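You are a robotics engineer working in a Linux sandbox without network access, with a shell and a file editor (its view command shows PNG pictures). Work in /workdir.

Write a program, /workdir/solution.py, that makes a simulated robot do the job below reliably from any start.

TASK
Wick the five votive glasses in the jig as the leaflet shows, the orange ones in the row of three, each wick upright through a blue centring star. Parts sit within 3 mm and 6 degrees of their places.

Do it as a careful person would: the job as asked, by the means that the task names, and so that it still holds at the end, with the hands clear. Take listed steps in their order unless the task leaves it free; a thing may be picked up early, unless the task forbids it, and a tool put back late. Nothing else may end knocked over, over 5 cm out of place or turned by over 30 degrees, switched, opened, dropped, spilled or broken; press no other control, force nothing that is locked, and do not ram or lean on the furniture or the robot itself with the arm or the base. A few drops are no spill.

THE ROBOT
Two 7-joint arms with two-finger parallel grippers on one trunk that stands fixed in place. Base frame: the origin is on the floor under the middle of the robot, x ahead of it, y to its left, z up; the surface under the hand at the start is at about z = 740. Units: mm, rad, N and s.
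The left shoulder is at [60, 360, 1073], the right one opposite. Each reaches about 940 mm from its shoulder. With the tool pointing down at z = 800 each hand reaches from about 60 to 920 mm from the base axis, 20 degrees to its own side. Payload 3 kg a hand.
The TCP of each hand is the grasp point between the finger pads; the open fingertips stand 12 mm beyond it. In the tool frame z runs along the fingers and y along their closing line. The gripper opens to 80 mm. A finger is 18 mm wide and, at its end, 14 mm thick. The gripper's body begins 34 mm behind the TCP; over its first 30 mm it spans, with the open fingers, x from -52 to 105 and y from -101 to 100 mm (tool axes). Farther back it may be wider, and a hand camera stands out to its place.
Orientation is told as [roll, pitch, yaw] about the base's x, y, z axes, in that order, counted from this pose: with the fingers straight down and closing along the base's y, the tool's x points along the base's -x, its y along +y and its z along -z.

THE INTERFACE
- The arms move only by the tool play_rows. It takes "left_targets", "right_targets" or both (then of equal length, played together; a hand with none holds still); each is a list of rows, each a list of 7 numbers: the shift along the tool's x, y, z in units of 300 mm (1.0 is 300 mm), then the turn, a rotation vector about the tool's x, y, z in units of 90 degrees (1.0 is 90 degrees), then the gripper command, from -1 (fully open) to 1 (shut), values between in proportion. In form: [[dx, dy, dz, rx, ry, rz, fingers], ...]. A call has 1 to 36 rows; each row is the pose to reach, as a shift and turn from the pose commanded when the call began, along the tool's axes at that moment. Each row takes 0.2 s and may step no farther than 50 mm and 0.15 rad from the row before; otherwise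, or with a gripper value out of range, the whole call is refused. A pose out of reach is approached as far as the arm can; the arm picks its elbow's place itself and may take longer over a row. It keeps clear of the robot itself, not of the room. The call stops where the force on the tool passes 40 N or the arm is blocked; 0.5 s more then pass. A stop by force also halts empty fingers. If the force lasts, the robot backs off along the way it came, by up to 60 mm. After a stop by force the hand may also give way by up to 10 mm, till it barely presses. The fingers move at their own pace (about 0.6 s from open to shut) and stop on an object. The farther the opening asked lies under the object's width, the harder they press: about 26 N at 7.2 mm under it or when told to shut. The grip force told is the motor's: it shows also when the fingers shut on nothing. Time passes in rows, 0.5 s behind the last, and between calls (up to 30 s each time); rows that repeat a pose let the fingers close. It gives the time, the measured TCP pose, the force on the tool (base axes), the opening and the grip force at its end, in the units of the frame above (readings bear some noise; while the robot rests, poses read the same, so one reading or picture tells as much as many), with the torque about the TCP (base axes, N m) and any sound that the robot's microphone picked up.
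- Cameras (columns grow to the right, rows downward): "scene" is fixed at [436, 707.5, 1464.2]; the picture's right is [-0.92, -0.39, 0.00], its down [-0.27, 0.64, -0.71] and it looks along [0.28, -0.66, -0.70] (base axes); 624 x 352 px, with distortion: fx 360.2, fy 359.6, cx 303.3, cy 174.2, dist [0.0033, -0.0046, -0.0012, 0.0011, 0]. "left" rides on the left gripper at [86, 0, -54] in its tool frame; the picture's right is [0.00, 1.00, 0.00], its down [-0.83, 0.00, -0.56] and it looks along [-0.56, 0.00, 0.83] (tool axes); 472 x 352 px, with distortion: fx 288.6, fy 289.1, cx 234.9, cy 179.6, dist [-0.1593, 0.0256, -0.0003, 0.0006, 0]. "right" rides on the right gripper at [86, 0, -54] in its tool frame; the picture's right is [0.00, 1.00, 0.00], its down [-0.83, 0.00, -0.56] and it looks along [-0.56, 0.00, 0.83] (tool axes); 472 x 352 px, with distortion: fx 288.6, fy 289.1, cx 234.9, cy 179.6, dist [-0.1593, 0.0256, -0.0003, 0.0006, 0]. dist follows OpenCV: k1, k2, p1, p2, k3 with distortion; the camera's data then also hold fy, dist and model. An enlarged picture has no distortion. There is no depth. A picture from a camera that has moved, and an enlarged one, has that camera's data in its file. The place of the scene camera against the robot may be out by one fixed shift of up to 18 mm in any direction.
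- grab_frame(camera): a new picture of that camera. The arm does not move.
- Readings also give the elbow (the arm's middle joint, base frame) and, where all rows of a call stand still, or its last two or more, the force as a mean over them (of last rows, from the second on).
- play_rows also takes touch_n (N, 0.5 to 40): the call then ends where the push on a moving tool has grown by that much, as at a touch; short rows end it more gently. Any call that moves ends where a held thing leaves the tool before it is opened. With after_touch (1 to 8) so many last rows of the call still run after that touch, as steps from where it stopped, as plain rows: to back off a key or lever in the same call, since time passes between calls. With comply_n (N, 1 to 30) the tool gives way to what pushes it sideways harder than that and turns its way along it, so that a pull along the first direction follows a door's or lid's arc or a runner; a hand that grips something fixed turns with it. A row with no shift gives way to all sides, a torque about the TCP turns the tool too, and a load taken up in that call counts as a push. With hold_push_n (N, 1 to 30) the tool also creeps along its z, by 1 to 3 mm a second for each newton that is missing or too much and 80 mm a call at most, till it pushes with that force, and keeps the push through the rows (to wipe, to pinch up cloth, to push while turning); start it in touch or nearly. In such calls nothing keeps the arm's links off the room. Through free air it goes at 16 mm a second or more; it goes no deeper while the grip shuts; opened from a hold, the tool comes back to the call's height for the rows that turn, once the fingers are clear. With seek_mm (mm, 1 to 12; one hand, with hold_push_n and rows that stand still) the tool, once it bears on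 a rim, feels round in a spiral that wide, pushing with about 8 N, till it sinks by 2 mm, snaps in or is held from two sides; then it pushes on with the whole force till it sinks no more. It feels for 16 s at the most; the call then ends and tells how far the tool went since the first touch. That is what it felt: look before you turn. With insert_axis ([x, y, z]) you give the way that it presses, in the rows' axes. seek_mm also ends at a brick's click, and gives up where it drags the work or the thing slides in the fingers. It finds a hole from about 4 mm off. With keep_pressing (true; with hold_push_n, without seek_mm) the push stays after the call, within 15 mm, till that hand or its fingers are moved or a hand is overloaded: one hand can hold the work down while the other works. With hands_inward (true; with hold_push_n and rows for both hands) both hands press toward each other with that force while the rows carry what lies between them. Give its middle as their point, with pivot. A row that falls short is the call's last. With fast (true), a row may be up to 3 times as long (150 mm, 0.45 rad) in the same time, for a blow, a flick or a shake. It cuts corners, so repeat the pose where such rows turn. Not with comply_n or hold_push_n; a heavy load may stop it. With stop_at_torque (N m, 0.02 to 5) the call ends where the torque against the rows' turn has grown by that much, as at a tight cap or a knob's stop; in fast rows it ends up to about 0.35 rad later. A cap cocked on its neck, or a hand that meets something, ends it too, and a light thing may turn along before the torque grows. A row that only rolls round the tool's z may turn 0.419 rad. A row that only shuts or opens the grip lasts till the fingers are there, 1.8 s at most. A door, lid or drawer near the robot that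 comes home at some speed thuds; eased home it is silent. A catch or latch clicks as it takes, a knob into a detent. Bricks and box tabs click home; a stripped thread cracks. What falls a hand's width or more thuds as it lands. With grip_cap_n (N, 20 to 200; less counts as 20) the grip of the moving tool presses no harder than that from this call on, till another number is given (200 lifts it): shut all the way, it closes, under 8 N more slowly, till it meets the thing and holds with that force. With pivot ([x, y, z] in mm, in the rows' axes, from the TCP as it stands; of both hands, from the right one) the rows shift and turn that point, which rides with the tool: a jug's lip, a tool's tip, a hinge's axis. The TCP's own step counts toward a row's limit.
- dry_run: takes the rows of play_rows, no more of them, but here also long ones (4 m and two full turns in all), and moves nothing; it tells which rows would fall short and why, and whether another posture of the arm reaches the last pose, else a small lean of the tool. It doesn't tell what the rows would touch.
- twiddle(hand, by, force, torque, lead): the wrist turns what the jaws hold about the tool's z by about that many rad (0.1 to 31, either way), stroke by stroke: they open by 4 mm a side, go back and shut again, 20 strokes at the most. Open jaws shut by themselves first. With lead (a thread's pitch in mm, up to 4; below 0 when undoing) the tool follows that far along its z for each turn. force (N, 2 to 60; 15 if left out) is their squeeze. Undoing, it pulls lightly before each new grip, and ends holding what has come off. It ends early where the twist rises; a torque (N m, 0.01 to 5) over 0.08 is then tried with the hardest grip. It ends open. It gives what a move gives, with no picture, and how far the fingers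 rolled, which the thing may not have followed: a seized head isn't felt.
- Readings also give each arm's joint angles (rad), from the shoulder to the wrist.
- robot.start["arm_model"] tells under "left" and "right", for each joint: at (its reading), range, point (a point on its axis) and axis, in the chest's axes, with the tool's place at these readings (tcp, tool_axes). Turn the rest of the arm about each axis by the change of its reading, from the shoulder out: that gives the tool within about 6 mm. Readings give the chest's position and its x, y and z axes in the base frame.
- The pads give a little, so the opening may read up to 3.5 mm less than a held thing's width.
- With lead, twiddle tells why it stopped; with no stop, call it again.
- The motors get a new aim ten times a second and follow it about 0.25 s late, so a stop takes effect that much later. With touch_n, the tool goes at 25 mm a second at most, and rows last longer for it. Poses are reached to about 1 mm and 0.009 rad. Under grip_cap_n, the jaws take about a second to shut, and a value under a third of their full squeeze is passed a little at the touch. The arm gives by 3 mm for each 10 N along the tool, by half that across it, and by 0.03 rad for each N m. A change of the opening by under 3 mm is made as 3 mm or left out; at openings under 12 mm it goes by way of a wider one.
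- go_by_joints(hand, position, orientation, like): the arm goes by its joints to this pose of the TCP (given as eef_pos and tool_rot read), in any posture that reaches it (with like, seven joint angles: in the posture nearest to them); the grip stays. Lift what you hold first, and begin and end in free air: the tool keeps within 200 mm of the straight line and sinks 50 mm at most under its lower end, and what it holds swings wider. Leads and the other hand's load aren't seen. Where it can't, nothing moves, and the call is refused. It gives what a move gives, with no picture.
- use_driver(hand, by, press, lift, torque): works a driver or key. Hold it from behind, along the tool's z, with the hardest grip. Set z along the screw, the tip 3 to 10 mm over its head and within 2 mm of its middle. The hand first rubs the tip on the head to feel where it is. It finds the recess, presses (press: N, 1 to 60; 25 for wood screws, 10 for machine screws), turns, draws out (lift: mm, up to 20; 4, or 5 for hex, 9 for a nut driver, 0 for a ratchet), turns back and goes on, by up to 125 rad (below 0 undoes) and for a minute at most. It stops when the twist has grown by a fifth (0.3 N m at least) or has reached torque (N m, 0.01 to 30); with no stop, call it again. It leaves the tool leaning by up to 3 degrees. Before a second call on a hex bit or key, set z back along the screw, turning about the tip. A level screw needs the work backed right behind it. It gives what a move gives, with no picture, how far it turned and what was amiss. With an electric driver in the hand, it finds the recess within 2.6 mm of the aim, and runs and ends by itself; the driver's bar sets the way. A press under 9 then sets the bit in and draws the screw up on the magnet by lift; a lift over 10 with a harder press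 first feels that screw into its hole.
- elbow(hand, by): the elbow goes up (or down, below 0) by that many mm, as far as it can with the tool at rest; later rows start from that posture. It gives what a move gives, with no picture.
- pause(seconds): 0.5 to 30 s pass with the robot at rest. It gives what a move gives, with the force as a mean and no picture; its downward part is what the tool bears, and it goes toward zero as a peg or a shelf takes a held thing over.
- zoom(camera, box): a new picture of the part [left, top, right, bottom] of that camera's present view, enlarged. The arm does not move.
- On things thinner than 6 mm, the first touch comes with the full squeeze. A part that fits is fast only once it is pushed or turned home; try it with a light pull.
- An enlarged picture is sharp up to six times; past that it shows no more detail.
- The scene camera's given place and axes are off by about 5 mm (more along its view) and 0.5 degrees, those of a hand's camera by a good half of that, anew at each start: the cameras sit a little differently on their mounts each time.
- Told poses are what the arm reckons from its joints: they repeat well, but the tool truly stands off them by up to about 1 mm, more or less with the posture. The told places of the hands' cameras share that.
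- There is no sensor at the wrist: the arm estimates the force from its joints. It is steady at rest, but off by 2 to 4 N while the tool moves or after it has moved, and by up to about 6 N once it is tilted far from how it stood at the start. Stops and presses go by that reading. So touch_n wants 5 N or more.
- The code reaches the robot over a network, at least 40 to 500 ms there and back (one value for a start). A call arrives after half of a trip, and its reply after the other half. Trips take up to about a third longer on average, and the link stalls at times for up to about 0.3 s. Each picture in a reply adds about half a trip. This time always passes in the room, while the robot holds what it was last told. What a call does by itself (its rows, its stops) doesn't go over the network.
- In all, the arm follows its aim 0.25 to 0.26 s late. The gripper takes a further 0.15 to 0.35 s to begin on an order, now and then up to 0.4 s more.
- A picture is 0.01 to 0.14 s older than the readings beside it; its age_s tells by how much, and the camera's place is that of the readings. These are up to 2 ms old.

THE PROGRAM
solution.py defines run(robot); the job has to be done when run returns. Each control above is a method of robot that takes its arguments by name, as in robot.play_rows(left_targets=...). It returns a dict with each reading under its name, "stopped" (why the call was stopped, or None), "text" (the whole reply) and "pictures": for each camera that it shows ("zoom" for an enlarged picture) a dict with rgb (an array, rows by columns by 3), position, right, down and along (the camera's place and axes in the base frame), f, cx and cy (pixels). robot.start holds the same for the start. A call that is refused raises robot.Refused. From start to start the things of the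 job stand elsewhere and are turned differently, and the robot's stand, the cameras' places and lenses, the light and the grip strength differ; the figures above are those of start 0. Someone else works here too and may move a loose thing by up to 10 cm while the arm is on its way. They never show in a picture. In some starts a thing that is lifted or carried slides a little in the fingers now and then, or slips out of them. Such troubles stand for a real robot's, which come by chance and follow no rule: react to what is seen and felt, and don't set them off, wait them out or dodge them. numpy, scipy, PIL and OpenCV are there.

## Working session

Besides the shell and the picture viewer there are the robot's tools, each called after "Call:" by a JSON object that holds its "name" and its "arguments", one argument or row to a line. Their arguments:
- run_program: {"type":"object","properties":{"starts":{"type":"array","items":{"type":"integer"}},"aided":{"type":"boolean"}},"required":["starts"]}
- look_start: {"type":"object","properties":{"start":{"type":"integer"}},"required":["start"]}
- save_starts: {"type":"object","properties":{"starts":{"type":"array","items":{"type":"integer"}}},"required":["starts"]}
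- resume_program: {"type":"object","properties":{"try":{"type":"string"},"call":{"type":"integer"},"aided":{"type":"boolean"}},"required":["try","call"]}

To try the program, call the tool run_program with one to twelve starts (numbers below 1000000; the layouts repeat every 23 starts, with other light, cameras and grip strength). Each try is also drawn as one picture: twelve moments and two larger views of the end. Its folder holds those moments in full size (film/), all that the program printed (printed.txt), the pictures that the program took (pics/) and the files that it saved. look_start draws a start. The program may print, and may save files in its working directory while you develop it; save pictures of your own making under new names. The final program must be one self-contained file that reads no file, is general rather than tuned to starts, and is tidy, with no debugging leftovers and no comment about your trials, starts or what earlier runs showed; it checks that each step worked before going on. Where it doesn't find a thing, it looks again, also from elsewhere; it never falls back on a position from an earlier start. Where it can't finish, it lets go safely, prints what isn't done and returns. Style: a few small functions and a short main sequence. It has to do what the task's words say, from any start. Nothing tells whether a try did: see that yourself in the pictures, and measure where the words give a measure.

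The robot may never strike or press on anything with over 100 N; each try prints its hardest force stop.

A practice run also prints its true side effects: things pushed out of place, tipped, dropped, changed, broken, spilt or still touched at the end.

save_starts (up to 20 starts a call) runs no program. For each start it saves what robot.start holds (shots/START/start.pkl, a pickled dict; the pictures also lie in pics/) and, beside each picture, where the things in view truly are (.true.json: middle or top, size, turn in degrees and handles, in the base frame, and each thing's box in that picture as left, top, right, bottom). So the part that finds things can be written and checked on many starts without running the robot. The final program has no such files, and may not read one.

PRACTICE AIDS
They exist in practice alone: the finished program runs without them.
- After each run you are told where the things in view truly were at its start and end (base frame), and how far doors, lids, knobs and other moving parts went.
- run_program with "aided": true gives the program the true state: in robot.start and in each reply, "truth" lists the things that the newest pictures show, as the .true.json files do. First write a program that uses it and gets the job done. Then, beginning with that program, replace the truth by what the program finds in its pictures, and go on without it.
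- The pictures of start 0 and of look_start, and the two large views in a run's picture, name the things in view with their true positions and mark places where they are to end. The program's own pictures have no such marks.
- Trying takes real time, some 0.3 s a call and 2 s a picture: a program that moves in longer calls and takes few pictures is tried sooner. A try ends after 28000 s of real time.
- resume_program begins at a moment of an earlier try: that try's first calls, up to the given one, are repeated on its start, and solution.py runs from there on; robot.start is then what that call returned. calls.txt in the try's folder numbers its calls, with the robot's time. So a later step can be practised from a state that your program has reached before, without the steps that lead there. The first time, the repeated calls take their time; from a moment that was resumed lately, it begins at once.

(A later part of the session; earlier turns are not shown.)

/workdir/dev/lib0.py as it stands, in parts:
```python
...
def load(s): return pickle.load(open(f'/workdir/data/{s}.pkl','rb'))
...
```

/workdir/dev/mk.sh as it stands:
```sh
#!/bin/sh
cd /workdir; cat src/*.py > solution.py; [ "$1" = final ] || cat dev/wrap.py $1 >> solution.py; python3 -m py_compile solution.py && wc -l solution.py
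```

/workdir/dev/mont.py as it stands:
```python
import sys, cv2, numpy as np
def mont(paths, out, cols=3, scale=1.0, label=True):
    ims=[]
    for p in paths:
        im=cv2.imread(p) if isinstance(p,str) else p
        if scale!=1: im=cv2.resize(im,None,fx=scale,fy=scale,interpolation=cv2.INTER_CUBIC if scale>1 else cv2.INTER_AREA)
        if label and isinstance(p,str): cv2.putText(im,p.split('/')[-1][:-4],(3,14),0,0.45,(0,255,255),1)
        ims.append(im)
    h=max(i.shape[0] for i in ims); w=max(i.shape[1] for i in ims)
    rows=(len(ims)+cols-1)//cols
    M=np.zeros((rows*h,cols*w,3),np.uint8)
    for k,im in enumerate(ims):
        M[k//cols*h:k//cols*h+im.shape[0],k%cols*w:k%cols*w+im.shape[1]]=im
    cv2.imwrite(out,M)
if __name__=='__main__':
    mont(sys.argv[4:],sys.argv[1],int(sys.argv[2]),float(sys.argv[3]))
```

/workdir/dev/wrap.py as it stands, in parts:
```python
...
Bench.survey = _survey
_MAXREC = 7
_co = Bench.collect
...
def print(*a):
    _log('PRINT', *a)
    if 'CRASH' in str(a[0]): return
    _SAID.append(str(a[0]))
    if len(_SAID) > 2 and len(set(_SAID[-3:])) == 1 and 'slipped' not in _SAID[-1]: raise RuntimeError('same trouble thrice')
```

Call:
{"name": "run_program", "arguments": {
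  "starts": [20,21,7000,7002,7004,7006,7008,7010,7017,7019,7021,7022],
  "aided": false
}}

```text
start 20: the program ran to its end; ended at 912 s after 559 calls; force stops 0; side effects: none; picture: runs/035_start20/film.png
truly, at the start (base frame, mm): wicking jig middle [604.0, 75.0, 755.0], turned -16.0 degrees; votive glass middle [758.0, 353.0, 784.0], turned -69.0 degrees; votive wick middle [758.0, -133.0, 792.0], turned 90.0 degrees; wick centring star middle [677.0, -152.0, 764.0], turned 28.0 degrees; votive glass middle [680.0, 494.0, 777.0], turned 73.0 degrees; votive wick middle [758.0, -179.0, 792.0], turned 90.0 degrees; wick centring star middle [674.0, -225.0, 765.0], turned -90.0 degrees; votive glass middle [659.0, 331.0, 784.0], turned 6.0 degrees; votive wick middle [758.0, -225.0, 792.0], turned 90.0 degrees; wick centring star middle [674.0, -300.0, 764.0], turned -90.0 degrees; votive glass middle [597.0, 499.0, 777.0], turned 164.0 degrees; votive wick middle [758.0, -271.0, 792.0], turned 90.0 degrees; wick centring star middle [581.0, -122.0, 763.0], turned -166.0 degrees; votive glass middle [505.0, 380.0, 784.0], turned 78.0 degrees; votive wick middle [758.0, -317.0, 792.0], turned 90.0 degrees; wick centring star middle [584.0, -265.0, 764.0], turned -90.0 degrees
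truly, at the end (base frame, mm): wicking jig middle [604.0, 75.0, 755.0], turned -16.0 degrees; votive glass middle [614.0, 110.0, 786.0], turned -146.0 degrees; votive wick middle [614.0, 111.0, 803.0], turned 112.0 degrees; wick centring star middle [543.0, 49.0, 820.0], turned 105.0 degrees; votive glass middle [705.0, 84.0, 786.0], turned 30.0 degrees; votive wick middle [549.0, 50.0, 803.0], turned 121.0 degrees; wick centring star middle [709.0, 81.0, 820.0], turned -136.0 degrees; votive glass middle [524.0, 135.0, 786.0], turned -9.0 degrees; votive wick middle [638.0, 25.0, 803.0], turned 107.0 degrees; wick centring star middle [640.0, 29.0, 820.0], turned -16.0 degrees; votive glass middle [639.0, 24.0, 786.0], turned 165.0 degrees; votive wick middle [704.0, 85.0, 803.0], turned 87.0 degrees; wick centring star middle [618.0, 107.0, 820.0], turned -135.0 degrees; votive glass middle [548.0, 50.0, 786.0], turned 5.0 degrees; votive wick middle [525.0, 135.0, 803.0], turned 135.0 degrees; wick centring star middle [526.0, 140.0, 820.0], turned -16.0 degrees
All five glasses are wicked.

start 21: the program ran to its end; ended at 1127 s after 548 calls; force stops 0; side effects: none; picture: runs/035_start21/film.png
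truly, at the start (base frame, mm): wicking jig middle [678.0, 65.0, 755.0], turned -90.0 degrees; votive glass middle [823.0, 255.0, 784.0], turned 104.0 degrees; votive wick middle [808.0, -133.0, 792.0], turned 90.0 degrees; wick centring star middle [711.0, -125.0, 764.0], turned 66.0 degrees; votive glass middle [676.0, 375.0, 784.0], turned 156.0 degrees; votive wick middle [808.0, -179.0, 792.0], turned 90.0 degrees; wick centring star middle [732.0, -221.0, 765.0], turned 8.0 degrees; votive glass middle [744.0, 280.0, 784.0], turned 102.0 degrees; votive wick middle [808.0, -225.0, 792.0], turned 90.0 degrees; wick centring star middle [724.0, -300.0, 764.0], turned -90.0 degrees; votive glass middle [691.0, 497.0, 777.0], turned -155.0 degrees; votive wick middle [808.0, -271.0, 792.0], turned 90.0 degrees; wick centring star middle [633.0, -185.0, 764.0], turned -90.0 degrees; votive glass middle [538.0, 366.0, 776.0], turned 137.0 degrees; votive wick middle [808.0, -317.0, 792.0], turned 90.0 degrees; wick centring star middle [634.0, -265.0, 764.0], turned -90.0 degrees
truly, at the end (base frame, mm): wicking jig middle [678.0, 65.0, 755.0], turned -90.0 degrees; votive glass middle [714.0, -29.0, 786.0], turned 66.0 degrees; votive wick middle [715.0, 160.0, 803.0], turned 95.0 degrees; wick centring star middle [712.0, -24.0, 820.0], turned 30.0 degrees; votive glass middle [714.0, 160.0, 786.0], turned 140.0 degrees; votive wick middle [715.0, 66.0, 803.0], turned 82.0 degrees; wick centring star middle [635.0, 23.0, 820.0], turned 30.0 degrees; votive glass middle [714.0, 66.0, 786.0], turned 76.0 degrees; votive wick middle [714.0, -29.0, 803.0], turned 150.0 degrees; wick centring star middle [644.0, 112.0, 820.0], turned -90.0 degrees; votive glass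 middle [638.0, 18.0, 786.0], turned -152.0 degrees; votive wick middle [637.0, 112.0, 803.0], turned 163.0 degrees; wick centring star middle [711.0, 156.0, 820.0], turned 150.0 degrees; votive glass middle [638.0, 112.0, 786.0], turned 17.0 degrees; votive wick middle [638.0, 19.0, 803.0], turned 138.0 degrees; wick centring star middle [711.0, 71.0, 820.0], turned 30.0 degrees
All five glasses are wicked.

start 7000: the program ran to its end; ended at 1194 s after 686 calls; force stops 0; side effects: none; picture: runs/035_start7000/film.png
truly, at the start (base frame, mm): wicking jig middle [628.0, 65.0, 755.0], turned -90.0 degrees; votive glass middle [749.0, 334.0, 784.0], turned 83.0 degrees; votive wick middle [758.0, -133.0, 792.0], turned 90.0 degrees; wick centring star middle [700.0, -130.0, 765.0], turned -178.0 degrees; votive glass middle [674.0, 385.0, 784.0], turned -80.0 degrees; votive wick middle [758.0, -179.0, 792.0], turned 90.0 degrees; wick centring star middle [674.0, -225.0, 765.0], turned -90.0 degrees; votive glass middle [652.0, 311.0, 784.0], turned -90.0 degrees; votive wick middle [758.0, -225.0, 792.0], turned 90.0 degrees; wick centring star middle [674.0, -300.0, 764.0], turned -90.0 degrees; votive glass middle [770.0, 462.0, 784.0], turned 54.0 degrees; votive wick middle [758.0, -271.0, 792.0], turned 90.0 degrees; wick centring star middle [481.0, -86.0, 750.0], turned -39.0 degrees; votive glass middle [447.0, 347.0, 765.0], turned 91.0 degrees; votive wick middle [758.0, -317.0, 792.0], turned 90.0 degrees; wick centring star middle [581.0, -185.0, 764.0], turned 43.0 degrees
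truly, at the end (base frame, mm): wicking jig middle [628.0, 65.0, 755.0], turned -90.0 degrees; votive glass middle [664.0, -29.0, 786.0], turned 20.0 degrees; votive wick middle [664.0, -29.0, 803.0], turned 97.0 degrees; wick centring star middle [585.0, 13.0, 820.0], turned 149.0 degrees; votive glass middle [664.0, 65.0, 786.0], turned -113.0 degrees; votive wick middle [663.0, 159.0, 803.0], turned 71.0 degrees; wick centring star middle [585.0, 117.0, 820.0], turned 30.0 degrees; votive glass middle [664.0, 159.0, 786.0], turned -87.0 degrees; votive wick middle [588.0, 18.0, 803.0], turned 102.0 degrees; wick centring star middle [670.0, -28.0, 820.0], turned -90.0 degrees; votive glass middle [588.0, 18.0, 786.0], turned -43.0 degrees; votive wick middle [664.0, 65.0, 803.0], turned 105.0 degrees; wick centring star middle [661.0, 155.0, 820.0], turned 150.0 degrees; votive glass middle [588.0, 112.0, 786.0], turned -88.0 degrees; votive wick middle [588.0, 112.0, 803.0], turned 121.0 degrees; wick centring star middle [662.0, 60.0, 820.0], turned 149.0 degrees
All five glasses are wicked.

start 7002: the program ran to its end; ended at 1013 s after 565 calls; force stops 0; side effects: none; picture: runs/035_start7002/film.png
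truly, at the start (base frame, mm): wicking jig middle [651.0, 114.0, 755.0], turned -29.0 degrees; votive glass middle [741.0, 544.0, 777.0], turned -63.0 degrees; votive wick middle [808.0, -83.0, 792.0], turned 90.0 degrees; wick centring star middle [737.0, -104.0, 764.0], turned 15.0 degrees; votive glass middle [779.0, 446.0, 784.0], turned -12.0 degrees; votive wick middle [808.0, -129.0, 792.0], turned 90.0 degrees; wick centring star middle [724.0, -175.0, 765.0], turned -90.0 degrees; votive glass middle [680.0, 369.0, 784.0], turned -154.0 degrees; votive wick middle [808.0, -175.0, 792.0], turned 90.0 degrees; wick centring star middle [724.0, -250.0, 764.0], turned -90.0 degrees; votive glass middle [777.0, 359.0, 784.0], turned -68.0 degrees; votive wick middle [808.0, -221.0, 792.0], turned 90.0 degrees; wick centring star middle [627.0, -90.0, 764.0], turned 71.0 degrees; votive glass middle [585.0, 381.0, 784.0], turned -94.0 degrees; votive wick middle [808.0, -267.0, 792.0], turned 90.0 degrees; wick centring star middle [635.0, -251.0, 764.0], turned 26.0 degrees
truly, at the end (base frame, mm): wicking jig middle [651.0, 114.0, 755.0], turned -29.0 degrees; votive glass middle [751.0, 100.0, 786.0], turned -108.0 degrees; votive wick middle [669.0, 146.0, 803.0], turned 113.0 degrees; wick centring star middle [676.0, 62.0, 820.0], turned -29.0 degrees; votive glass middle [669.0, 146.0, 786.0], turned -33.0 degrees; votive wick middle [586.0, 191.0, 803.0], turned 98.0 degrees; wick centring star middle [754.0, 96.0, 820.0], turned -149.0 degrees; votive glass middle [587.0, 191.0, 786.0], turned -165.0 degrees; votive wick middle [750.0, 101.0, 803.0], turned 68.0 degrees; wick centring star middle [594.0, 107.0, 820.0], turned -28.0 degrees;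 votive glass middle [673.0, 57.0, 786.0], turned -90.0 degrees; votive wick middle [674.0, 57.0, 803.0], turned 147.0 degrees; wick centring star middle [590.0, 186.0, 820.0], turned -149.0 degrees; votive glass middle [591.0, 102.0, 786.0], turned -131.0 degrees; votive wick middle [591.0, 102.0, 803.0], turned 128.0 degrees; wick centring star middle [671.0, 151.0, 820.0], turned -29.0 degrees
All five glasses are wicked.

start 7004: the program ran to its end; ended at 2093 s after 1187 calls; force stops 0; side effects: none; picture: runs/035_start7004/film.png
truly, at the start (base frame, mm): wicking jig middle [628.0, 65.0, 755.0], turned -90.0 degrees; votive glass middle [766.0, 280.0, 784.0], turned -174.0 degrees; votive wick middle [758.0, -133.0, 792.0], turned 90.0 degrees; wick centring star middle [696.0, -138.0, 765.0], turned 143.0 degrees; votive glass middle [700.0, 495.0, 777.0], turned -139.0 degrees; votive wick middle [758.0, -179.0, 792.0], turned 90.0 degrees; wick centring star middle [687.0, -226.0, 765.0], turned 78.0 degrees; votive glass middle [680.0, 333.0, 784.0], turned 151.0 degrees; votive wick middle [758.0, -225.0, 792.0], turned 90.0 degrees; wick centring star middle [695.0, -306.0, 765.0], turned -1.0 degrees; votive glass middle [759.0, 366.0, 784.0], turned 114.0 degrees; votive wick middle [758.0, -271.0, 792.0], turned 90.0 degrees; wick centring star middle [463.0, -98.0, 750.0], turned 153.0 degrees; votive glass middle [443.0, 277.0, 765.0], turned -91.0 degrees; votive wick middle [758.0, -317.0, 792.0], turned 90.0 degrees; wick centring star middle [584.0, -265.0, 764.0], turned -90.0 degrees
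truly, at the end (base frame, mm): wicking jig middle [630.0, 63.0, 755.0], turned -90.0 degrees; votive glass middle [665.0, 63.0, 786.0], turned -107.0 degrees; votive wick middle [666.0, 63.0, 803.0], turned 98.0 degrees; wick centring star middle [587.0, 12.0, 820.0], turned 150.0 degrees; votive glass middle [666.0, -31.0, 786.0], turned -158.0 degrees; votive wick middle [665.0, -31.0, 803.0], turned 102.0 degrees; wick centring star middle [587.0, 106.0, 820.0], turned 150.0 degrees; votive glass middle [666.0, 158.0, 786.0], turned 126.0 degrees; votive wick middle [589.0, 17.0, 803.0], turned 105.0 degrees; wick centring star middle [663.0, -26.0, 820.0], turned 30.0 degrees; votive glass middle [590.0, 16.0, 786.0], turned 25.0 degrees; votive wick middle [666.0, 158.0, 803.0], turned 90.0 degrees; wick centring star middle [664.0, 163.0, 820.0], turned 30.0 degrees; votive glass middle [590.0, 110.0, 786.0], turned -175.0 degrees; votive wick middle [590.0, 110.0, 803.0], turned 139.0 degrees; wick centring star middle [662.0, 68.0, 820.0], turned 30.0 degrees
the orange glass is not where it was seen
the green glass is not where it was seen
the green glass is not where it was seen
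the green glass is not where it was seen
the green glass is not where it was seen
the green glass is not where it was seen
the green glass is not where it was seen
the green glass is not where it was seen
the green glass is not where it was seen
All five glasses are wicked.

start 7006: the program ran to its end; ended at 1076 s after 660 calls; force stops 0; side effects: none; picture: runs/035_start7006/film.png
truly, at the start (base frame, mm): wicking jig middle [678.0, 115.0, 755.0], turned -90.0 degrees; votive glass middle [823.0, 382.0, 784.0], turned -155.0 degrees; votive wick middle [797.0, -72.0, 792.0], turned 90.0 degrees; wick centring star middle [712.0, -89.0, 764.0], turned -90.0 degrees; votive glass middle [762.0, 503.0, 784.0], turned 92.0 degrees; votive wick middle [797.0, -118.0, 792.0], turned 90.0 degrees; wick centring star middle [712.0, -164.0, 764.0], turned -90.0 degrees; votive glass middle [714.0, 363.0, 784.0], turned 13.0 degrees; votive wick middle [797.0, -164.0, 792.0], turned 90.0 degrees; wick centring star middle [712.0, -239.0, 764.0], turned -90.0 degrees; votive glass middle [645.0, 587.0, 765.0], turned 0.0 degrees; votive wick middle [797.0, -210.0, 792.0], turned 90.0 degrees; wick centring star middle [622.0, -124.0, 764.0], turned -90.0 degrees; votive glass middle [547.0, 412.0, 777.0], turned -88.0 degrees; votive wick middle [797.0, -256.0, 792.0], turned 90.0 degrees; wick centring star middle [622.0, -204.0, 764.0], turned -90.0 degrees
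truly, at the end (base frame, mm): wicking jig middle [678.0, 115.0, 755.0], turned -90.0 degrees; votive glass middle [714.0, 21.0, 786.0], turned 143.0 degrees; votive wick middle [714.0, 21.0, 803.0], turned 117.0 degrees; wick centring star middle [643.0, 68.0, 820.0], turned -91.0 degrees; votive glass middle [715.0, 115.0, 786.0], turned 67.0 degrees; votive wick middle [715.0, 115.0, 803.0], turned 76.0 degrees; wick centring star middle [719.0, 21.0, 820.0], turned -90.0 degrees; votive glass middle [714.0, 209.0, 786.0], turned -2.0 degrees; votive wick middle [638.0, 161.0, 803.0], turned 136.0 degrees; wick centring star middle [644.0, 162.0, 820.0], turned -90.0 degrees; votive glass middle [638.0, 162.0, 786.0], turned -24.0 degrees; votive wick middle [638.0, 67.0, 803.0], turned 137.0 degrees; wick centring star middle [720.0, 209.0, 820.0], turned -90.0 degrees; votive glass middle [638.0, 68.0, 786.0], turned 152.0 degrees; votive wick middle [715.0, 209.0, 803.0], turned 147.0 degrees; wick centring star middle [712.0, 111.0, 820.0], turned 149.0 degrees
All five glasses are wicked.

start 7008: the program ran to its end; ended at 1349 s after 677 calls; force stops 0; side effects: none; picture: runs/035_start7008/film.png
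truly, at the start (base frame, mm): wicking jig middle [689.0, 108.0, 755.0], turned -173.0 degrees; votive glass middle [752.0, 333.0, 784.0], turned 20.0 degrees; votive wick middle [808.0, -83.0, 792.0], turned 90.0 degrees; wick centring star middle [723.0, -100.0, 764.0], turned -90.0 degrees; votive glass middle [791.0, 422.0, 784.0], turned 70.0 degrees; votive wick middle [808.0, -129.0, 792.0], turned 90.0 degrees; wick centring star middle [724.0, -175.0, 765.0], turned -90.0 degrees; votive glass middle [709.0, 546.0, 777.0], turned -5.0 degrees; votive wick middle [808.0, -175.0, 792.0], turned 90.0 degrees; wick centring star middle [645.0, -243.0, 764.0], turned 18.0 degrees; votive glass middle [709.0, 463.0, 784.0], turned 73.0 degrees; votive wick middle [808.0, -221.0, 792.0], turned 90.0 degrees; wick centring star middle [634.0, -87.0, 764.0], turned -27.0 degrees; votive glass middle [638.0, 383.0, 784.0], turned -81.0 degrees; votive wick middle [808.0, -267.0, 792.0], turned 90.0 degrees; wick centring star middle [532.0, -81.0, 750.0], turned -177.0 degrees
truly, at the end (base frame, mm): wicking jig middle [689.0, 108.0, 755.0], turned -173.0 degrees; votive glass middle [787.0, 83.0, 786.0], turned 55.0 degrees; votive wick middle [637.0, 143.0, 803.0], turned 117.0 degrees; wick centring star middle [642.0, 146.0, 820.0], turned -53.0 degrees; votive glass middle [694.0, 72.0, 786.0], turned 27.0 degrees; votive wick middle [787.0, 83.0, 803.0], turned 2.0 degrees; wick centring star middle [732.0, 146.0, 820.0], turned -173.0 degrees; votive glass middle [601.0, 60.0, 786.0], turned -14.0 degrees; votive wick middle [600.0, 61.0, 803.0], turned 144.0 degrees; wick centring star middle [605.0, 63.0, 820.0], turned -56.0 degrees; votive glass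 middle [638.0, 142.0, 786.0], turned 39.0 degrees; votive wick middle [731.0, 153.0, 803.0], turned 115.0 degrees; wick centring star middle [699.0, 76.0, 820.0], turned -53.0 degrees; votive glass middle [731.0, 153.0, 786.0], turned -112.0 degrees; votive wick middle [694.0, 72.0, 803.0], turned 94.0 degrees; wick centring star middle [792.0, 86.0, 820.0], turned -52.0 degrees
All five glasses are wicked.

start 7010: the program ran to its end; ended at 1493 s after 735 calls; force stops 0; side effects: none; picture: runs/035_start7010/film.png
truly, at the start (base frame, mm): wicking jig middle [726.0, 116.0, 755.0], turned -77.0 degrees; votive glass middle [819.0, 384.0, 784.0], turned -96.0 degrees; votive wick middle [808.0, -83.0, 792.0], turned 90.0 degrees; wick centring star middle [734.0, -85.0, 764.0], turned -52.0 degrees; votive glass middle [699.0, 376.0, 784.0], turned -104.0 degrees; votive wick middle [808.0, -129.0, 792.0], turned 90.0 degrees; wick centring star middle [724.0, -175.0, 765.0], turned -90.0 degrees; votive glass middle [802.0, 548.0, 777.0], turned 73.0 degrees; votive wick middle [808.0, -175.0, 792.0], turned 90.0 degrees; wick centring star middle [724.0, -250.0, 764.0], turned -90.0 degrees; votive glass middle [681.0, 546.0, 777.0], turned 170.0 degrees; votive wick middle [808.0, -221.0, 792.0], turned 90.0 degrees; wick centring star middle [617.0, -90.0, 764.0], turned -139.0 degrees; votive glass middle [614.0, 431.0, 784.0], turned -90.0 degrees; votive wick middle [808.0, -267.0, 792.0], turned 90.0 degrees; wick centring star middle [634.0, -215.0, 764.0], turned -90.0 degrees
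truly, at the end (base frame, mm): wicking jig middle [726.0, 116.0, 755.0], turned -77.0 degrees; votive glass middle [762.0, 124.0, 786.0], turned -153.0 degrees; votive wick middle [762.0, 123.0, 803.0], turned 26.0 degrees; wick centring star middle [703.0, 63.0, 820.0], turned -77.0 degrees; votive glass middle [740.0, 216.0, 786.0], turned -145.0 degrees; votive wick middle [782.0, 32.0, 803.0], turned 82.0 degrees; wick centring star middle [676.0, 148.0, 820.0], turned 163.0 degrees; votive glass middle [782.0, 32.0, 786.0], turned -4.0 degrees; votive wick middle [678.0, 152.0, 803.0], turned 114.0 degrees; wick centring star middle [780.0, 27.0, 820.0], turned 163.0 degrees; votive glass middle [698.0, 61.0, 786.0], turned 120.0 degrees; wick centring star middle [745.0, 216.0, 820.0], turned -77.0 degrees; votive glass middle [677.0, 153.0, 786.0], turned -127.0 degrees; votive wick middle [698.0, 62.0, 803.0], turned 110.0 degrees; wick centring star middle [759.0, 118.0, 820.0], turned 163.0 degrees; napkin middle [708.0, -418.0, 756.0], its own corners [[685.0, -461.0, 740.0], [630.0, -407.0, 744.0], [668.0, -302.0, 769.0], [805.0, -481.0, 741.0]], 34% lying open
the orange glass has slipped out of the fingers
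the green glass has been moved
All five glasses are wicked.

start 7017: the program ran to its end; ended at 968 s after 576 calls; force stops 0; side effects: none; picture: runs/035_start7017/film.png
truly, at the start (base frame, mm): wicking jig middle [620.0, 66.0, 755.0], turned 149.0 degrees; votive glass middle [701.0, 379.0, 784.0], turned -83.0 degrees; votive wick middle [758.0, -133.0, 792.0], turned 90.0 degrees; wick centring star middle [670.0, -130.0, 764.0], turned -81.0 degrees; votive glass middle [682.0, 535.0, 765.0], turned -174.0 degrees; votive wick middle [758.0, -179.0, 792.0], turned 90.0 degrees; wick centring star middle [674.0, -225.0, 765.0], turned -90.0 degrees; votive glass middle [705.0, 284.0, 784.0], turned 134.0 degrees; votive wick middle [758.0, -225.0, 792.0], turned 90.0 degrees; wick centring star middle [674.0, -300.0, 764.0], turned -90.0 degrees; votive glass middle [625.0, 429.0, 784.0], turned 73.0 degrees; votive wick middle [758.0, -271.0, 792.0], turned 90.0 degrees; wick centring star middle [572.0, -168.0, 764.0], turned -147.0 degrees; votive glass middle [537.0, 309.0, 784.0], turned -18.0 degrees; votive wick middle [758.0, -317.0, 792.0], turned 90.0 degrees; wick centring star middle [585.0, -289.0, 764.0], turned 144.0 degrees
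truly, at the end (base frame, mm): wicking jig middle [620.0, 66.0, 755.0], turned 149.0 degrees; votive glass middle [602.0, 36.0, 786.0], turned -115.0 degrees; votive wick middle [600.0, 124.0, 803.0], turned 119.0 degrees; wick centring star middle [686.0, 77.0, 820.0], turned -91.0 degrees; votive glass middle [683.0, -12.0, 786.0], turned 176.0 degrees; votive wick middle [602.0, 36.0, 803.0], turned 102.0 degrees; wick centring star middle [606.0, 125.0, 820.0], turned -91.0 degrees; votive glass middle [521.0, 84.0, 786.0], turned 115.0 degrees; votive wick middle [682.0, -12.0, 803.0], turned 101.0 degrees; wick centring star middle [527.0, 84.0, 820.0], turned -90.0 degrees; votive glass middle [600.0, 124.0, 786.0], turned 23.0 degrees; votive wick middle [681.0, 77.0, 803.0], turned 94.0 degrees; wick centring star middle [688.0, -11.0, 820.0], turned -90.0 degrees; votive glass middle [681.0, 77.0, 786.0], turned -70.0 degrees; votive wick middle [521.0, 83.0, 803.0], turned 135.0 degrees; wick centring star middle [599.0, 32.0, 820.0], turned 150.0 degrees
All five glasses are wicked.

start 7019: the program ran to its end; ended at 1139 s after 675 calls; force stops 0; side effects: none; picture: runs/035_start7019/film.png
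truly, at the start (base frame, mm): wicking jig middle [628.0, 115.0, 755.0], turned -90.0 degrees; votive glass middle [732.0, 397.0, 784.0], turned -88.0 degrees; votive wick middle [758.0, -83.0, 792.0], turned 90.0 degrees; wick centring star middle [809.0, -141.0, 755.0], turned -170.0 degrees; votive glass middle [755.0, 475.0, 784.0], turned -13.0 degrees; votive wick middle [758.0, -129.0, 792.0], turned 90.0 degrees; wick centring star middle [663.0, -92.0, 764.0], turned 114.0 degrees; votive glass middle [751.0, 225.0, 765.0], turned 179.0 degrees; votive wick middle [758.0, -175.0, 792.0], turned 90.0 degrees; wick centring star middle [701.0, -230.0, 765.0], turned 117.0 degrees; votive glass middle [628.0, 528.0, 784.0], turned -153.0 degrees; votive wick middle [758.0, -221.0, 792.0], turned 90.0 degrees; wick centring star middle [584.0, -135.0, 764.0], turned -90.0 degrees; votive glass middle [513.0, 381.0, 784.0], turned 44.0 degrees; votive wick middle [758.0, -267.0, 792.0], turned 90.0 degrees; wick centring star middle [570.0, -255.0, 764.0], turned -76.0 degrees
truly, at the end (base frame, mm): wicking jig middle [628.0, 115.0, 755.0], turned -90.0 degrees; votive glass middle [665.0, 115.0, 786.0], turned -166.0 degrees; votive wick middle [664.0, 116.0, 803.0], turned 91.0 degrees; wick centring star middle [594.0, 69.0, 820.0], turned -93.0 degrees; votive glass middle [665.0, 21.0, 786.0], turned -84.0 degrees; votive wick middle [588.0, 163.0, 803.0], turned 117.0 degrees; wick centring star middle [662.0, 16.0, 820.0], turned 149.0 degrees; votive glass middle [665.0, 209.0, 786.0], turned 158.0 degrees; votive wick middle [664.0, 209.0, 803.0], turned 68.0 degrees; wick centring star middle [585.0, 158.0, 820.0], turned 150.0 degrees;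 votive glass middle [589.0, 69.0, 786.0], turned 149.0 degrees; votive wick middle [664.0, 21.0, 803.0], turned 100.0 degrees; wick centring star middle [663.0, 121.0, 820.0], turned 26.0 degrees; votive glass middle [588.0, 163.0, 786.0], turned -12.0 degrees; votive wick middle [589.0, 69.0, 803.0], turned 122.0 degrees; wick centring star middle [662.0, 214.0, 820.0], turned 29.0 degrees
the orange glass has slipped out of the fingers
All five glasses are wicked.

start 7021: the program ran to its end; ended at 1353 s after 755 calls; force stops 0; side effects: none; picture: runs/035_start7021/film.png
truly, at the start (base frame, mm): wicking jig middle [698.0, 136.0, 755.0], turned 9.0 degrees; votive glass middle [802.0, 329.0, 784.0], turned -139.0 degrees; votive wick middle [808.0, -68.0, 792.0], turned 90.0 degrees; wick centring star middle [745.0, -63.0, 765.0], turned -179.0 degrees; votive glass middle [832.0, 450.0, 784.0], turned -159.0 degrees; votive wick middle [807.0, -114.0, 792.0], turned 90.0 degrees; wick centring star middle [687.0, -160.0, 765.0], turned 180.0 degrees; votive glass middle [714.0, 333.0, 784.0], turned 25.0 degrees; votive wick middle [807.0, -160.0, 792.0], turned 90.0 degrees; wick centring star middle [723.0, -235.0, 764.0], turned -90.0 degrees; votive glass middle [677.0, 592.0, 765.0], turned 177.0 degrees; votive wick middle [807.0, -206.0, 792.0], turned 90.0 degrees; wick centring star middle [554.0, -40.0, 755.0], turned 70.0 degrees; votive glass middle [506.0, 327.0, 765.0], turned 95.0 degrees; votive wick middle [807.0, -252.0, 792.0], turned 90.0 degrees; wick centring star middle [630.0, -235.0, 764.0], turned -111.0 degrees
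truly, at the end (base frame, mm): wicking jig middle [698.0, 136.0, 755.0], turned 9.0 degrees; votive glass middle [693.0, 172.0, 786.0], turned 167.0 degrees; votive wick middle [785.0, 187.0, 803.0], turned 71.0 degrees; wick centring star middle [780.0, 184.0, 820.0], turned 127.0 degrees; votive glass middle [785.0, 187.0, 786.0], turned 145.0 degrees; votive wick middle [693.0, 172.0, 803.0], turned 104.0 degrees; wick centring star middle [605.0, 154.0, 820.0], turned -111.0 degrees; votive glass middle [599.0, 156.0, 786.0], turned -17.0 degrees; votive wick middle [751.0, 105.0, 803.0], turned 82.0 degrees; wick centring star middle [757.0, 102.0, 820.0], turned -111.0 degrees; votive glass middle [659.0, 89.0, 786.0], turned -162.0 degrees; votive wick middle [600.0, 155.0, 803.0], turned 142.0 degrees; wick centring star middle [658.0, 95.0, 820.0], turned 8.0 degrees; votive glass middle [751.0, 104.0, 786.0], turned -78.0 degrees; votive wick middle [659.0, 89.0, 803.0], turned 137.0 degrees; wick centring star middle [693.0, 177.0, 820.0], turned 9.0 degrees
the orange glass has slipped out of the fingers
the star has been moved
All five glasses are wicked.

start 7022: the program ran to its end; ended at 1127 s after 655 calls; force stops 0; side effects: none; picture: runs/035_start7022/film.png
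truly, at the start (base frame, mm): wicking jig middle [678.0, 115.0, 755.0], turned -90.0 degrees; votive glass middle [825.0, 503.0, 784.0], turned 92.0 degrees; votive wick middle [808.0, -83.0, 792.0], turned 90.0 degrees; wick centring star middle [739.0, -100.0, 764.0], turned -66.0 degrees; votive glass middle [787.0, 362.0, 784.0], turned 37.0 degrees; votive wick middle [808.0, -129.0, 792.0], turned 90.0 degrees; wick centring star middle [724.0, -175.0, 765.0], turned -90.0 degrees; votive glass middle [709.0, 298.0, 784.0], turned -84.0 degrees; votive wick middle [808.0, -175.0, 792.0], turned 90.0 degrees; wick centring star middle [724.0, -250.0, 764.0], turned -90.0 degrees; votive glass middle [750.0, 552.0, 777.0], turned -106.0 degrees; votive wick middle [808.0, -221.0, 792.0], turned 90.0 degrees; wick centring star middle [623.0, -79.0, 763.0], turned 111.0 degrees; votive glass middle [496.0, 346.0, 765.0], turned -90.0 degrees; votive wick middle [808.0, -267.0, 792.0], turned 90.0 degrees; wick centring star middle [555.0, -72.0, 755.0], turned 29.0 degrees
truly, at the end (base frame, mm): wicking jig middle [678.0, 115.0, 755.0], turned -90.0 degrees; votive glass middle [714.0, 22.0, 786.0], turned 32.0 degrees; votive wick middle [713.0, 116.0, 803.0], turned 95.0 degrees; wick centring star middle [720.0, 22.0, 820.0], turned -90.0 degrees; votive glass middle [714.0, 115.0, 786.0], turned 4.0 degrees; votive wick middle [715.0, 209.0, 803.0], turned 129.0 degrees; wick centring star middle [719.0, 115.0, 820.0], turned -90.0 degrees; votive glass middle [715.0, 209.0, 786.0], turned -95.0 degrees; votive wick middle [714.0, 23.0, 803.0], turned 135.0 degrees; wick centring star middle [644.0, 163.0, 820.0], turned -90.0 degrees; votive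 glass middle [638.0, 68.0, 786.0], turned -135.0 degrees; votive wick middle [638.0, 162.0, 803.0], turned 104.0 degrees; wick centring star middle [712.0, 204.0, 820.0], turned 150.0 degrees; votive glass middle [638.0, 162.0, 786.0], turned 73.0 degrees; votive wick middle [638.0, 68.0, 803.0], turned 130.0 degrees; wick centring star middle [636.0, 63.0, 820.0], turned 151.0 degrees
All five glasses are wicked.
```

View /workdir/runs/035_start7004/film.png

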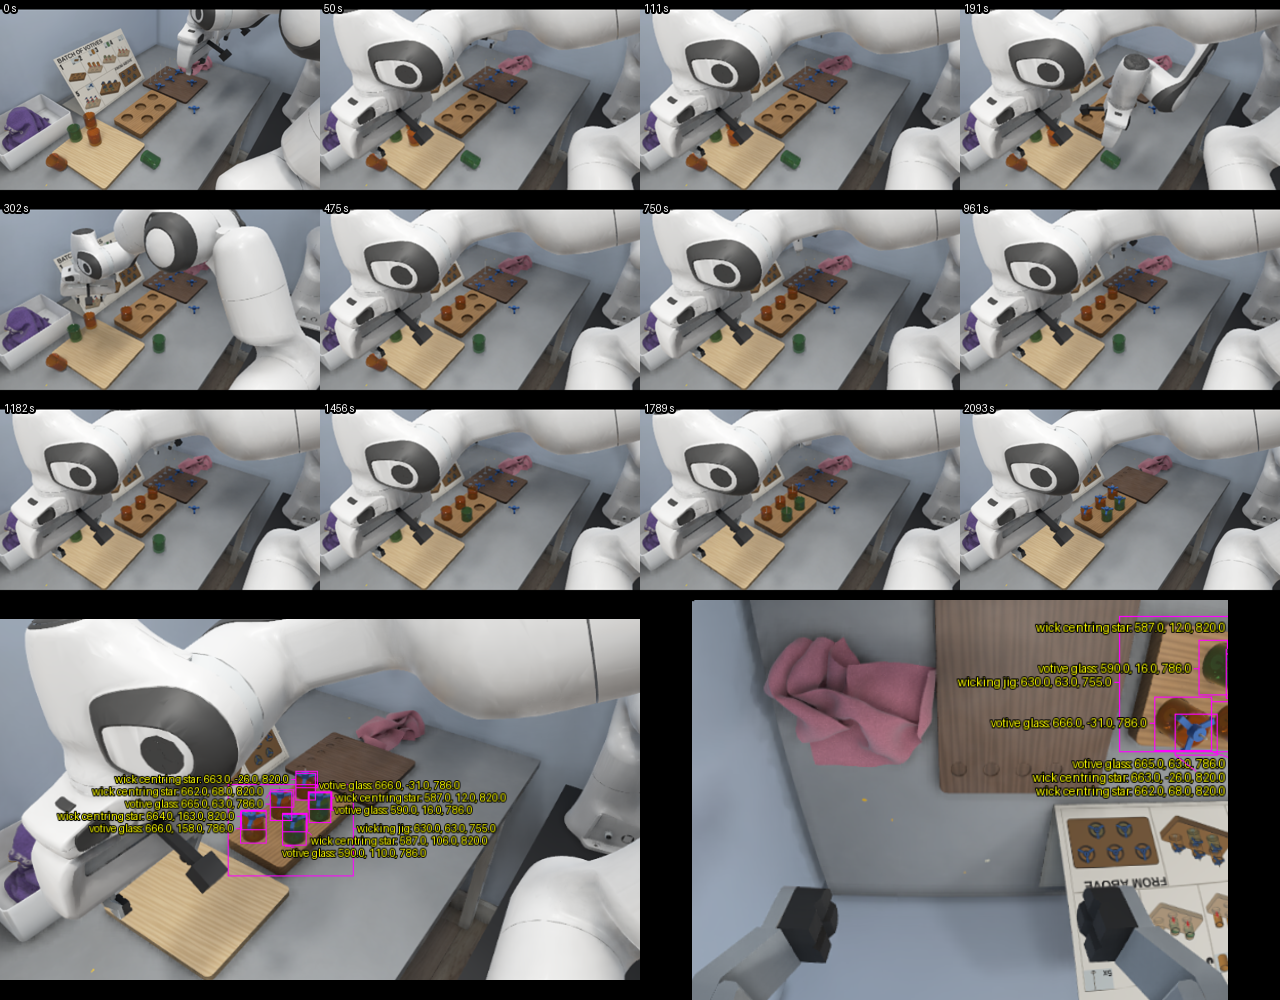

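```bash
cd /workdir; cp solution.py /workdir/dev/final_v1.py; head -5 runs/035_start7004/calls.txt | cut -c1-200; ls runs/035_start7004/pics | wc -l; ls runs/035_start7004/pics | tr '\n' ' ' | sed 's/[0-9]*_[a-z]*.json //g' | cut -c1-1500
```

```text
1 2.1 s play_rows
2 4.0 s play_rows
3 5.4 s go_by_joints
4 7.4 s play_rows
5 9.6 s play_rows
702
000_left.png 000_right.png 000_scene.png 009_zoom.png 011_zoom.png 013_zoom.png 016_zoom.png 018_zoom.png 022_zoom.png 024_zoom.png 026_zoom.png 029_zoom.png 031_zoom.png 033_zoom.png 037_zoom.png 039_zoom.png 044_zoom.png 054_zoom.png 056_zoom.png 060_zoom.png 066_zoom.png 074_zoom.png 078_zoom.png 082_zoom.png 085_zoom.png 088_zoom.png 093_zoom.png 096_zoom.png 099_zoom.png 1002_zoom.png 1005_zoom.png 1008_zoom.png 1011_zoom.png 1015_zoom.png 1019_zoom.png 1022_zoom.png 1034_zoom.png 1037_zoom.png 1039_zoom.png 103_zoom.png 1042_zoom.png 1044_zoom.png 1048_zoom.png 1053_zoom.png 1056_zoom.png 1067_zoom.png 1070_zoom.png 1073_zoom.png 1075_zoom.png 1077_zoom.png 1080_zoom.png 1083_zoom.png 1085_zoom.png 108_zoom.png 1097_zoom.png 1100_zoom.png 1102_zoom.png 1105_zoom.png 1107_zoom.png 1110_zoom.png 1114_zoom.png 1117_zoom.png 111_zoom.png 1129_zoom.png 1132_zoom.png 1134_zoom.png 1137_zoom.png 1139_zoom.png 113_zoom.png 1142_zoom.png 1145_zoom.png 1148_zoom.png 1158_zoom.png 1161_zoom.png 1163_zoom.png 1166_zoom.png 1169_zoom.png 1172_zoom.png 1177_zoom.png 1180_zoom.png 1192_zoom.png 1195_zoom.png 1197_zoom.png 1200_zoom.png 1202_zoom.png 1205_zoom.png 1209_zoom.png 1212_zoom.png 1222_zoom.png 1226_zoom.png 1229_zoom.png 122_zoom.png 1232_zoom.png 1234_zoom.png 1237_zoom.png 1239_zoom.png 1242_zoom.png 1244_zoom.png 1247_zoom.png 1249_zoom.png 1252_zoom.png 126_zoom.png 130_zoom.png 134_zoom.png 156_zoom.png 161_zoom.png 163_zoom.png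 166_zoom.png 169_zoom.png 172_zoom.png 1
```

```bash
cd /workdir; sed -i 's/^_MAXREC = 7/_MAXREC = 12/; s/if len(_SAID) > 2 and len(set(_SAID\[-3:\])) == 1/if len(_SAID) > 3 and len(set(_SAID[-4:])) == 1/' dev/wrap.py; dev/mk.sh
```

```text
1350 solution.py
```

Call:
{"name": "run_program", "arguments": {
  "starts": [7004],
  "aided": true
}}

```text
start 7004: the program ran to its end; ended at 1159 s after 689 calls; force stops 0; side effects: none; picture: runs/036_start7004/film.png
truly, at the start (base frame, mm): wicking jig middle [628.0, 65.0, 755.0], turned -90.0 degrees; votive glass middle [766.0, 280.0, 784.0], turned -174.0 degrees; votive wick middle [758.0, -133.0, 792.0], turned 90.0 degrees; wick centring star middle [696.0, -138.0, 765.0], turned 143.0 degrees; votive glass middle [700.0, 495.0, 777.0], turned -139.0 degrees; votive wick middle [758.0, -179.0, 792.0], turned 90.0 degrees; wick centring star middle [687.0, -226.0, 765.0], turned 78.0 degrees; votive glass middle [680.0, 333.0, 784.0], turned 151.0 degrees; votive wick middle [758.0, -225.0, 792.0], turned 90.0 degrees; wick centring star middle [695.0, -306.0, 765.0], turned -1.0 degrees; votive glass middle [759.0, 366.0, 784.0], turned 114.0 degrees; votive wick middle [758.0, -271.0, 792.0], turned 90.0 degrees; wick centring star middle [463.0, -98.0, 750.0], turned 153.0 degrees; votive glass middle [443.0, 277.0, 765.0], turned -91.0 degrees; votive wick middle [758.0, -317.0, 792.0], turned 90.0 degrees; wick centring star middle [584.0, -265.0, 764.0], turned -90.0 degrees
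truly, at the end (base frame, mm): wicking jig middle [628.0, 65.0, 755.0], turned -90.0 degrees; votive glass middle [665.0, 65.0, 786.0], turned -118.0 degrees; votive wick middle [589.0, 112.0, 803.0], turned 113.0 degrees; wick centring star middle [586.0, 14.0, 820.0], turned 150.0 degrees; votive glass middle [664.0, -30.0, 786.0], turned -167.0 degrees; votive wick middle [589.0, 18.0, 803.0], turned 112.0 degrees; wick centring star middle [661.0, -35.0, 820.0], turned 150.0 degrees; votive glass middle [665.0, 159.0, 786.0], turned 124.0 degrees; votive wick middle [665.0, -30.0, 803.0], turned 104.0 degrees; wick centring star middle [586.0, 117.0, 820.0], turned 30.0 degrees; votive glass middle [589.0, 18.0, 786.0], turned 26.0 degrees; votive wick middle [664.0, 65.0, 803.0], turned 115.0 degrees; wick centring star middle [663.0, 164.0, 820.0], turned 30.0 degrees; votive glass middle [588.0, 112.0, 786.0], turned -169.0 degrees; votive wick middle [665.0, 159.0, 803.0], turned 98.0 degrees; wick centring star middle [661.0, 70.0, 820.0], turned 29.0 degrees
```

```bash
cd /workdir; cat runs/035_start7004/pics/009_zoom.json; echo; python3 - <<'E'
import glob,json,numpy as np,re
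fs=sorted(glob.glob('runs/035_start7004/pics/*zoom.json'),key=lambda f:int(f.split('/')[-1].split('_')[0]))
calls=[l.split() for l in open('runs/035_start7004/calls.txt')]
z=[c for c in calls if c[3]=='zoom']
print(len(fs),len(z))
out=[]
for i,(f,c) in enumerate(zip(fs,z)):
    j=json.load(open(f))
    if i<135:
        p=np.array(j['position']); a=np.array(j['along'])
        out.append(f"{i}:{c[1].split('.')[0]}s f{j['f']:.0f}")
print(' '.join(out))
E
```

```text
{"position": [556.4, 49.5, 1200.6], "right": [-0.001, 1.0, -0.0002], "down": [0.9694, 0.001, 0.2455], "along": [0.2455, 0.0001, -0.9694], "f": 234.0, "cx": 235.3, "cy": 179.0, "age_s": 0.043}
348 348
0:11s f234 1:14s f234 2:16s f234 3:18s f234 4:20s f234 5:23s f234 6:25s f234 7:27s f234 8:29s f234 9:31s f234 10:34s f285 11:38s f286 12:41s f285 13:46s f285 14:61s f285 15:63s f283 16:69s f284 17:77s f283 18:106s f342 19:110s f343 20:115s f341 21:121s f341 22:125s f343 23:130s f343 24:140s f343 25:144s f342 26:149s f342 27:159s f614 28:163s f616 29:166s f616 30:181s f636 31:187s f632 32:191s f632 33:197s f338 34:233s f576 35:239s f576 36:241s f617 37:245s f613 38:250s f615 39:253s f357 40:281s f578 41:285s f575 42:287s f575 43:291s f578 44:294s f619 45:299s f615 46:306s f615 47:308s f357 48:339s f575 49:344s f575 50:346s f578 51:350s f575 52:355s f617 53:361s f615 54:369s f613 55:381s f234 56:384s f234 57:386s f234 58:388s f234 59:390s f234 60:395s f234 61:397s f234 62:399s f234 63:401s f234 64:403s f234 65:427s f342 66:431s f341 67:437s f341 68:442s f343 69:446s f344 70:450s f343 71:455s f343 72:460s f340 73:466s f343 74:483s f570 75:489s f576 76:495s f611 77:500s f613 78:505s f616 79:514s f362 80:540s f575 81:544s f578 82:546s f573 83:551s f575 84:554s f615 85:558s f616 86:564s f615 87:574s f234 88:576s f234 89:578s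 f234 90:581s f234 91:583s f234 92:586s f234 93:588s f234 94:590s f234 95:592s f234 96:595s f234 97:604s f279 98:607s f278 99:609s f278 100:617s f279 101:647s f342 102:652s f340 103:656s f341 104:675s f578 105:680s f576 106:682s f616 107:687s f616 108:693s f615 109:704s f234 110:707s f234 111:709s f234 112:712s f234 113:714s f234 114:718s f234 115:720s f234 116:722s f234 117:724s f234 118:726s f234 119:748s f341 120:752s f343 121:758s f341 122:779s f575 123:783s f576 124:786s f615 125:790s f616 126:796s f615 127:808s f234 128:810s f234 129:812s f234 130:815s f234 131:816s f234 132:821s f234 133:823s f234 134:825s f234
```

```bash
cd /workdir; grep -h "PRINT\|LOOSE\|SEARCH" runs/036_start7004/log.txt | cut -c1-330; cat dev/lib.py | head -70
```

```text
[52 76s] LOOSE o[767 279 784]/1 o[681 332 784]/1 o[702 495 774]/26 g[443 277 764]/91 g[761 366 784]/1 w[ 758 -271  791]/0 w[ 758 -179  793]/1 w[ 758 -225  793]/1 w[ 758 -317  793]/1 w[ 758 -133  793]/1 s[466 -93 750]/0 s[ 578 -265  766]/4 s[ 692 -228  764]/1 s[ 699 -135  765]/2 s[ 695 -313  764]/2
[202 345s] PRINT the green glass is not where it was seen
[238 409s] SEARCH wick [ 757. -134.  793.]
[238 409s] LOOSE g[761 366 783]/0 g[460 180 770]/1 w[ 758 -271  793]/1 w[ 758 -225  793]/1 w[ 757 -317  793]/0 w[ 758 -179  793]/1 w[ 758 -133  792]/0 s[466 -94 750]/3 s[ 578 -266  765]/2 s[ 692 -227  765]/1 s[ 695 -312  765]/2 s[ 699 -135  765]/1
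[258 449s] PRINT the green glass is not where it was seen
[284 481s] LOOSE g[760 365 784]/1 g[460 180 770]/1 w[ 757 -271  793]/1 w[ 757 -133  793]/1 w[ 757 -225  794]/1 w[ 757 -179  794]/1 w[ 757 -317  792]/0 s[466 -94 749]/1 s[ 692 -227  765]/1 s[ 695 -312  765]/2 s[ 699 -135  766]/2 s[ 578 -266  765]/3
[689 1159s] PRINT All five glasses are wicked.
import pickle, sys, glob, time, types
sys.path.insert(0,'/workdir/dev')
exec(compile(''.join(open(f).read() for f in sorted(glob.glob('/workdir/src/*.py'))),'all','exec'))
from mont import mont
np.set_printoptions(precision=2, suppress=True, linewidth=190)
LENS=Pose(np.array([86.0, 0, -54]), Rotation.from_matrix([[0, -0.8267, -0.5627], [1, 0, 0], [0, -0.5627, 0.8267]]).as_matrix())
STARTS=(0,1,3,4,6,7,9,12,15,18)
def old(s,mounts=True):
    import shape0
    D=pickle.load(open(f'/workdir/data/{s}.pkl','rb')); M=pickle.load(open('/workdir/data/mounts2.pk','rb'))
    H={}
    for side in ('left','right'):
        g=shape0.gains([v for v in D['views'] if v['side']==side and v['tag']=='survey'])
        H[side]=types.SimpleNamespace(side=side,width=80,grey=-np.log(g).astype(np.float32),mount=LENS.nudged(M[s,side][0]) if mounts else LENS,jig=Pose(M[s,side][1].p,M[s,side][1].R))
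    V=[]
    for v in D['views']:
        h=H[v['side']]; h.pose=Pose(v['p'],v['R']); w=View(h,v['pic']); w.tag=v['tag']; w.point=v['point']; w.rgb=v['pic']['rgb']; V.append(w)
    return H,V,D['truth']
def draw(view,kind,pose,im=None):
    im=cv2.cvtColor(view.rgb,cv2.COLOR_RGB2BGR) if im is None else im
    for P,n,g in features(view,kind,pose):
        for u in view.project(pose.carry(P)): cv2.circle(im,tuple(int(round(x*16)) for x in u),8,(0,255,255),-1,shift=4)
    return im
KINDS={k.name:k for k in (JIG,TRAY,ORANGE,GREEN,WICK,STAR)}
class Run:
    def __init__(s,name):
        s.D=D=pickle.load(open(f'/workdir/runs/{name}/data.pkl','rb')); s.H={}
        for side,h in D['hands'].items():
            s.H[side]=types.SimpleNamespace(side=side,grey=h['grey'],mount=Pose(h['mp'],h['mR']),told_mount=Pose(h['tp'],h['tR']),jig=h['jig'] and Pose(*h['jig']))
        s.ev=D['ev']
    def view(s,i):
        v=s.D['views'][i]; h=s.H[v['side']]; h.pose=Pose(v['p'],v['R']); h.width=v['width']
        rgb=cv2.imdecode(v['png'],1); w=View(h,dict(rgb=rgb,f=v['f'],cx=v['cx'],cy=v['cy'])); w.rgb=rgb; w.truth=v['truth']; w.id=i; return w
    def event(s,n):
        e=s.ev[n]; return [s.view(i) for i in e['views']],KINDS[e['kind']],Pose(e['p0'],e['R0']),Pose(e['p'],e['R']),e['q']
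def layer_im(v,name,lo,hi):
    return cv2.cvtColor((np.clip((np.nan_to_num(v.layers[name])-lo)/(hi-lo),0,1)*255).astype(np.uint8),cv2.COLOR_GRAY2BGR)
def sheet(ims,cols,path='/tmp/a.png',scale=1):
    ims=[cv2.resize(i,None,fx=scale,fy=scale,interpolation=cv2.INTER_AREA) if scale!=1 else i for i in ims]
    h=max(i.shape[0] for i in ims); w=max(i.shape[1] for i in ims); rows=-(-len(ims)//cols)
    o=np.zeros((rows*h,cols*w,3),np.uint8)
    for k,i in enumerate(ims): o[k//cols*h:k//cols*h+i.shape[0],k%cols*w:k%cols*w+i.shape[1]]=i
    cv2.imwrite(path,o)
def near(truth,name,p):
    c=[t for t in truth or [] if name in t['name']]
    return min(c,key=lambda t:norm(np.array(t['centre'])-p)) if c else None
```

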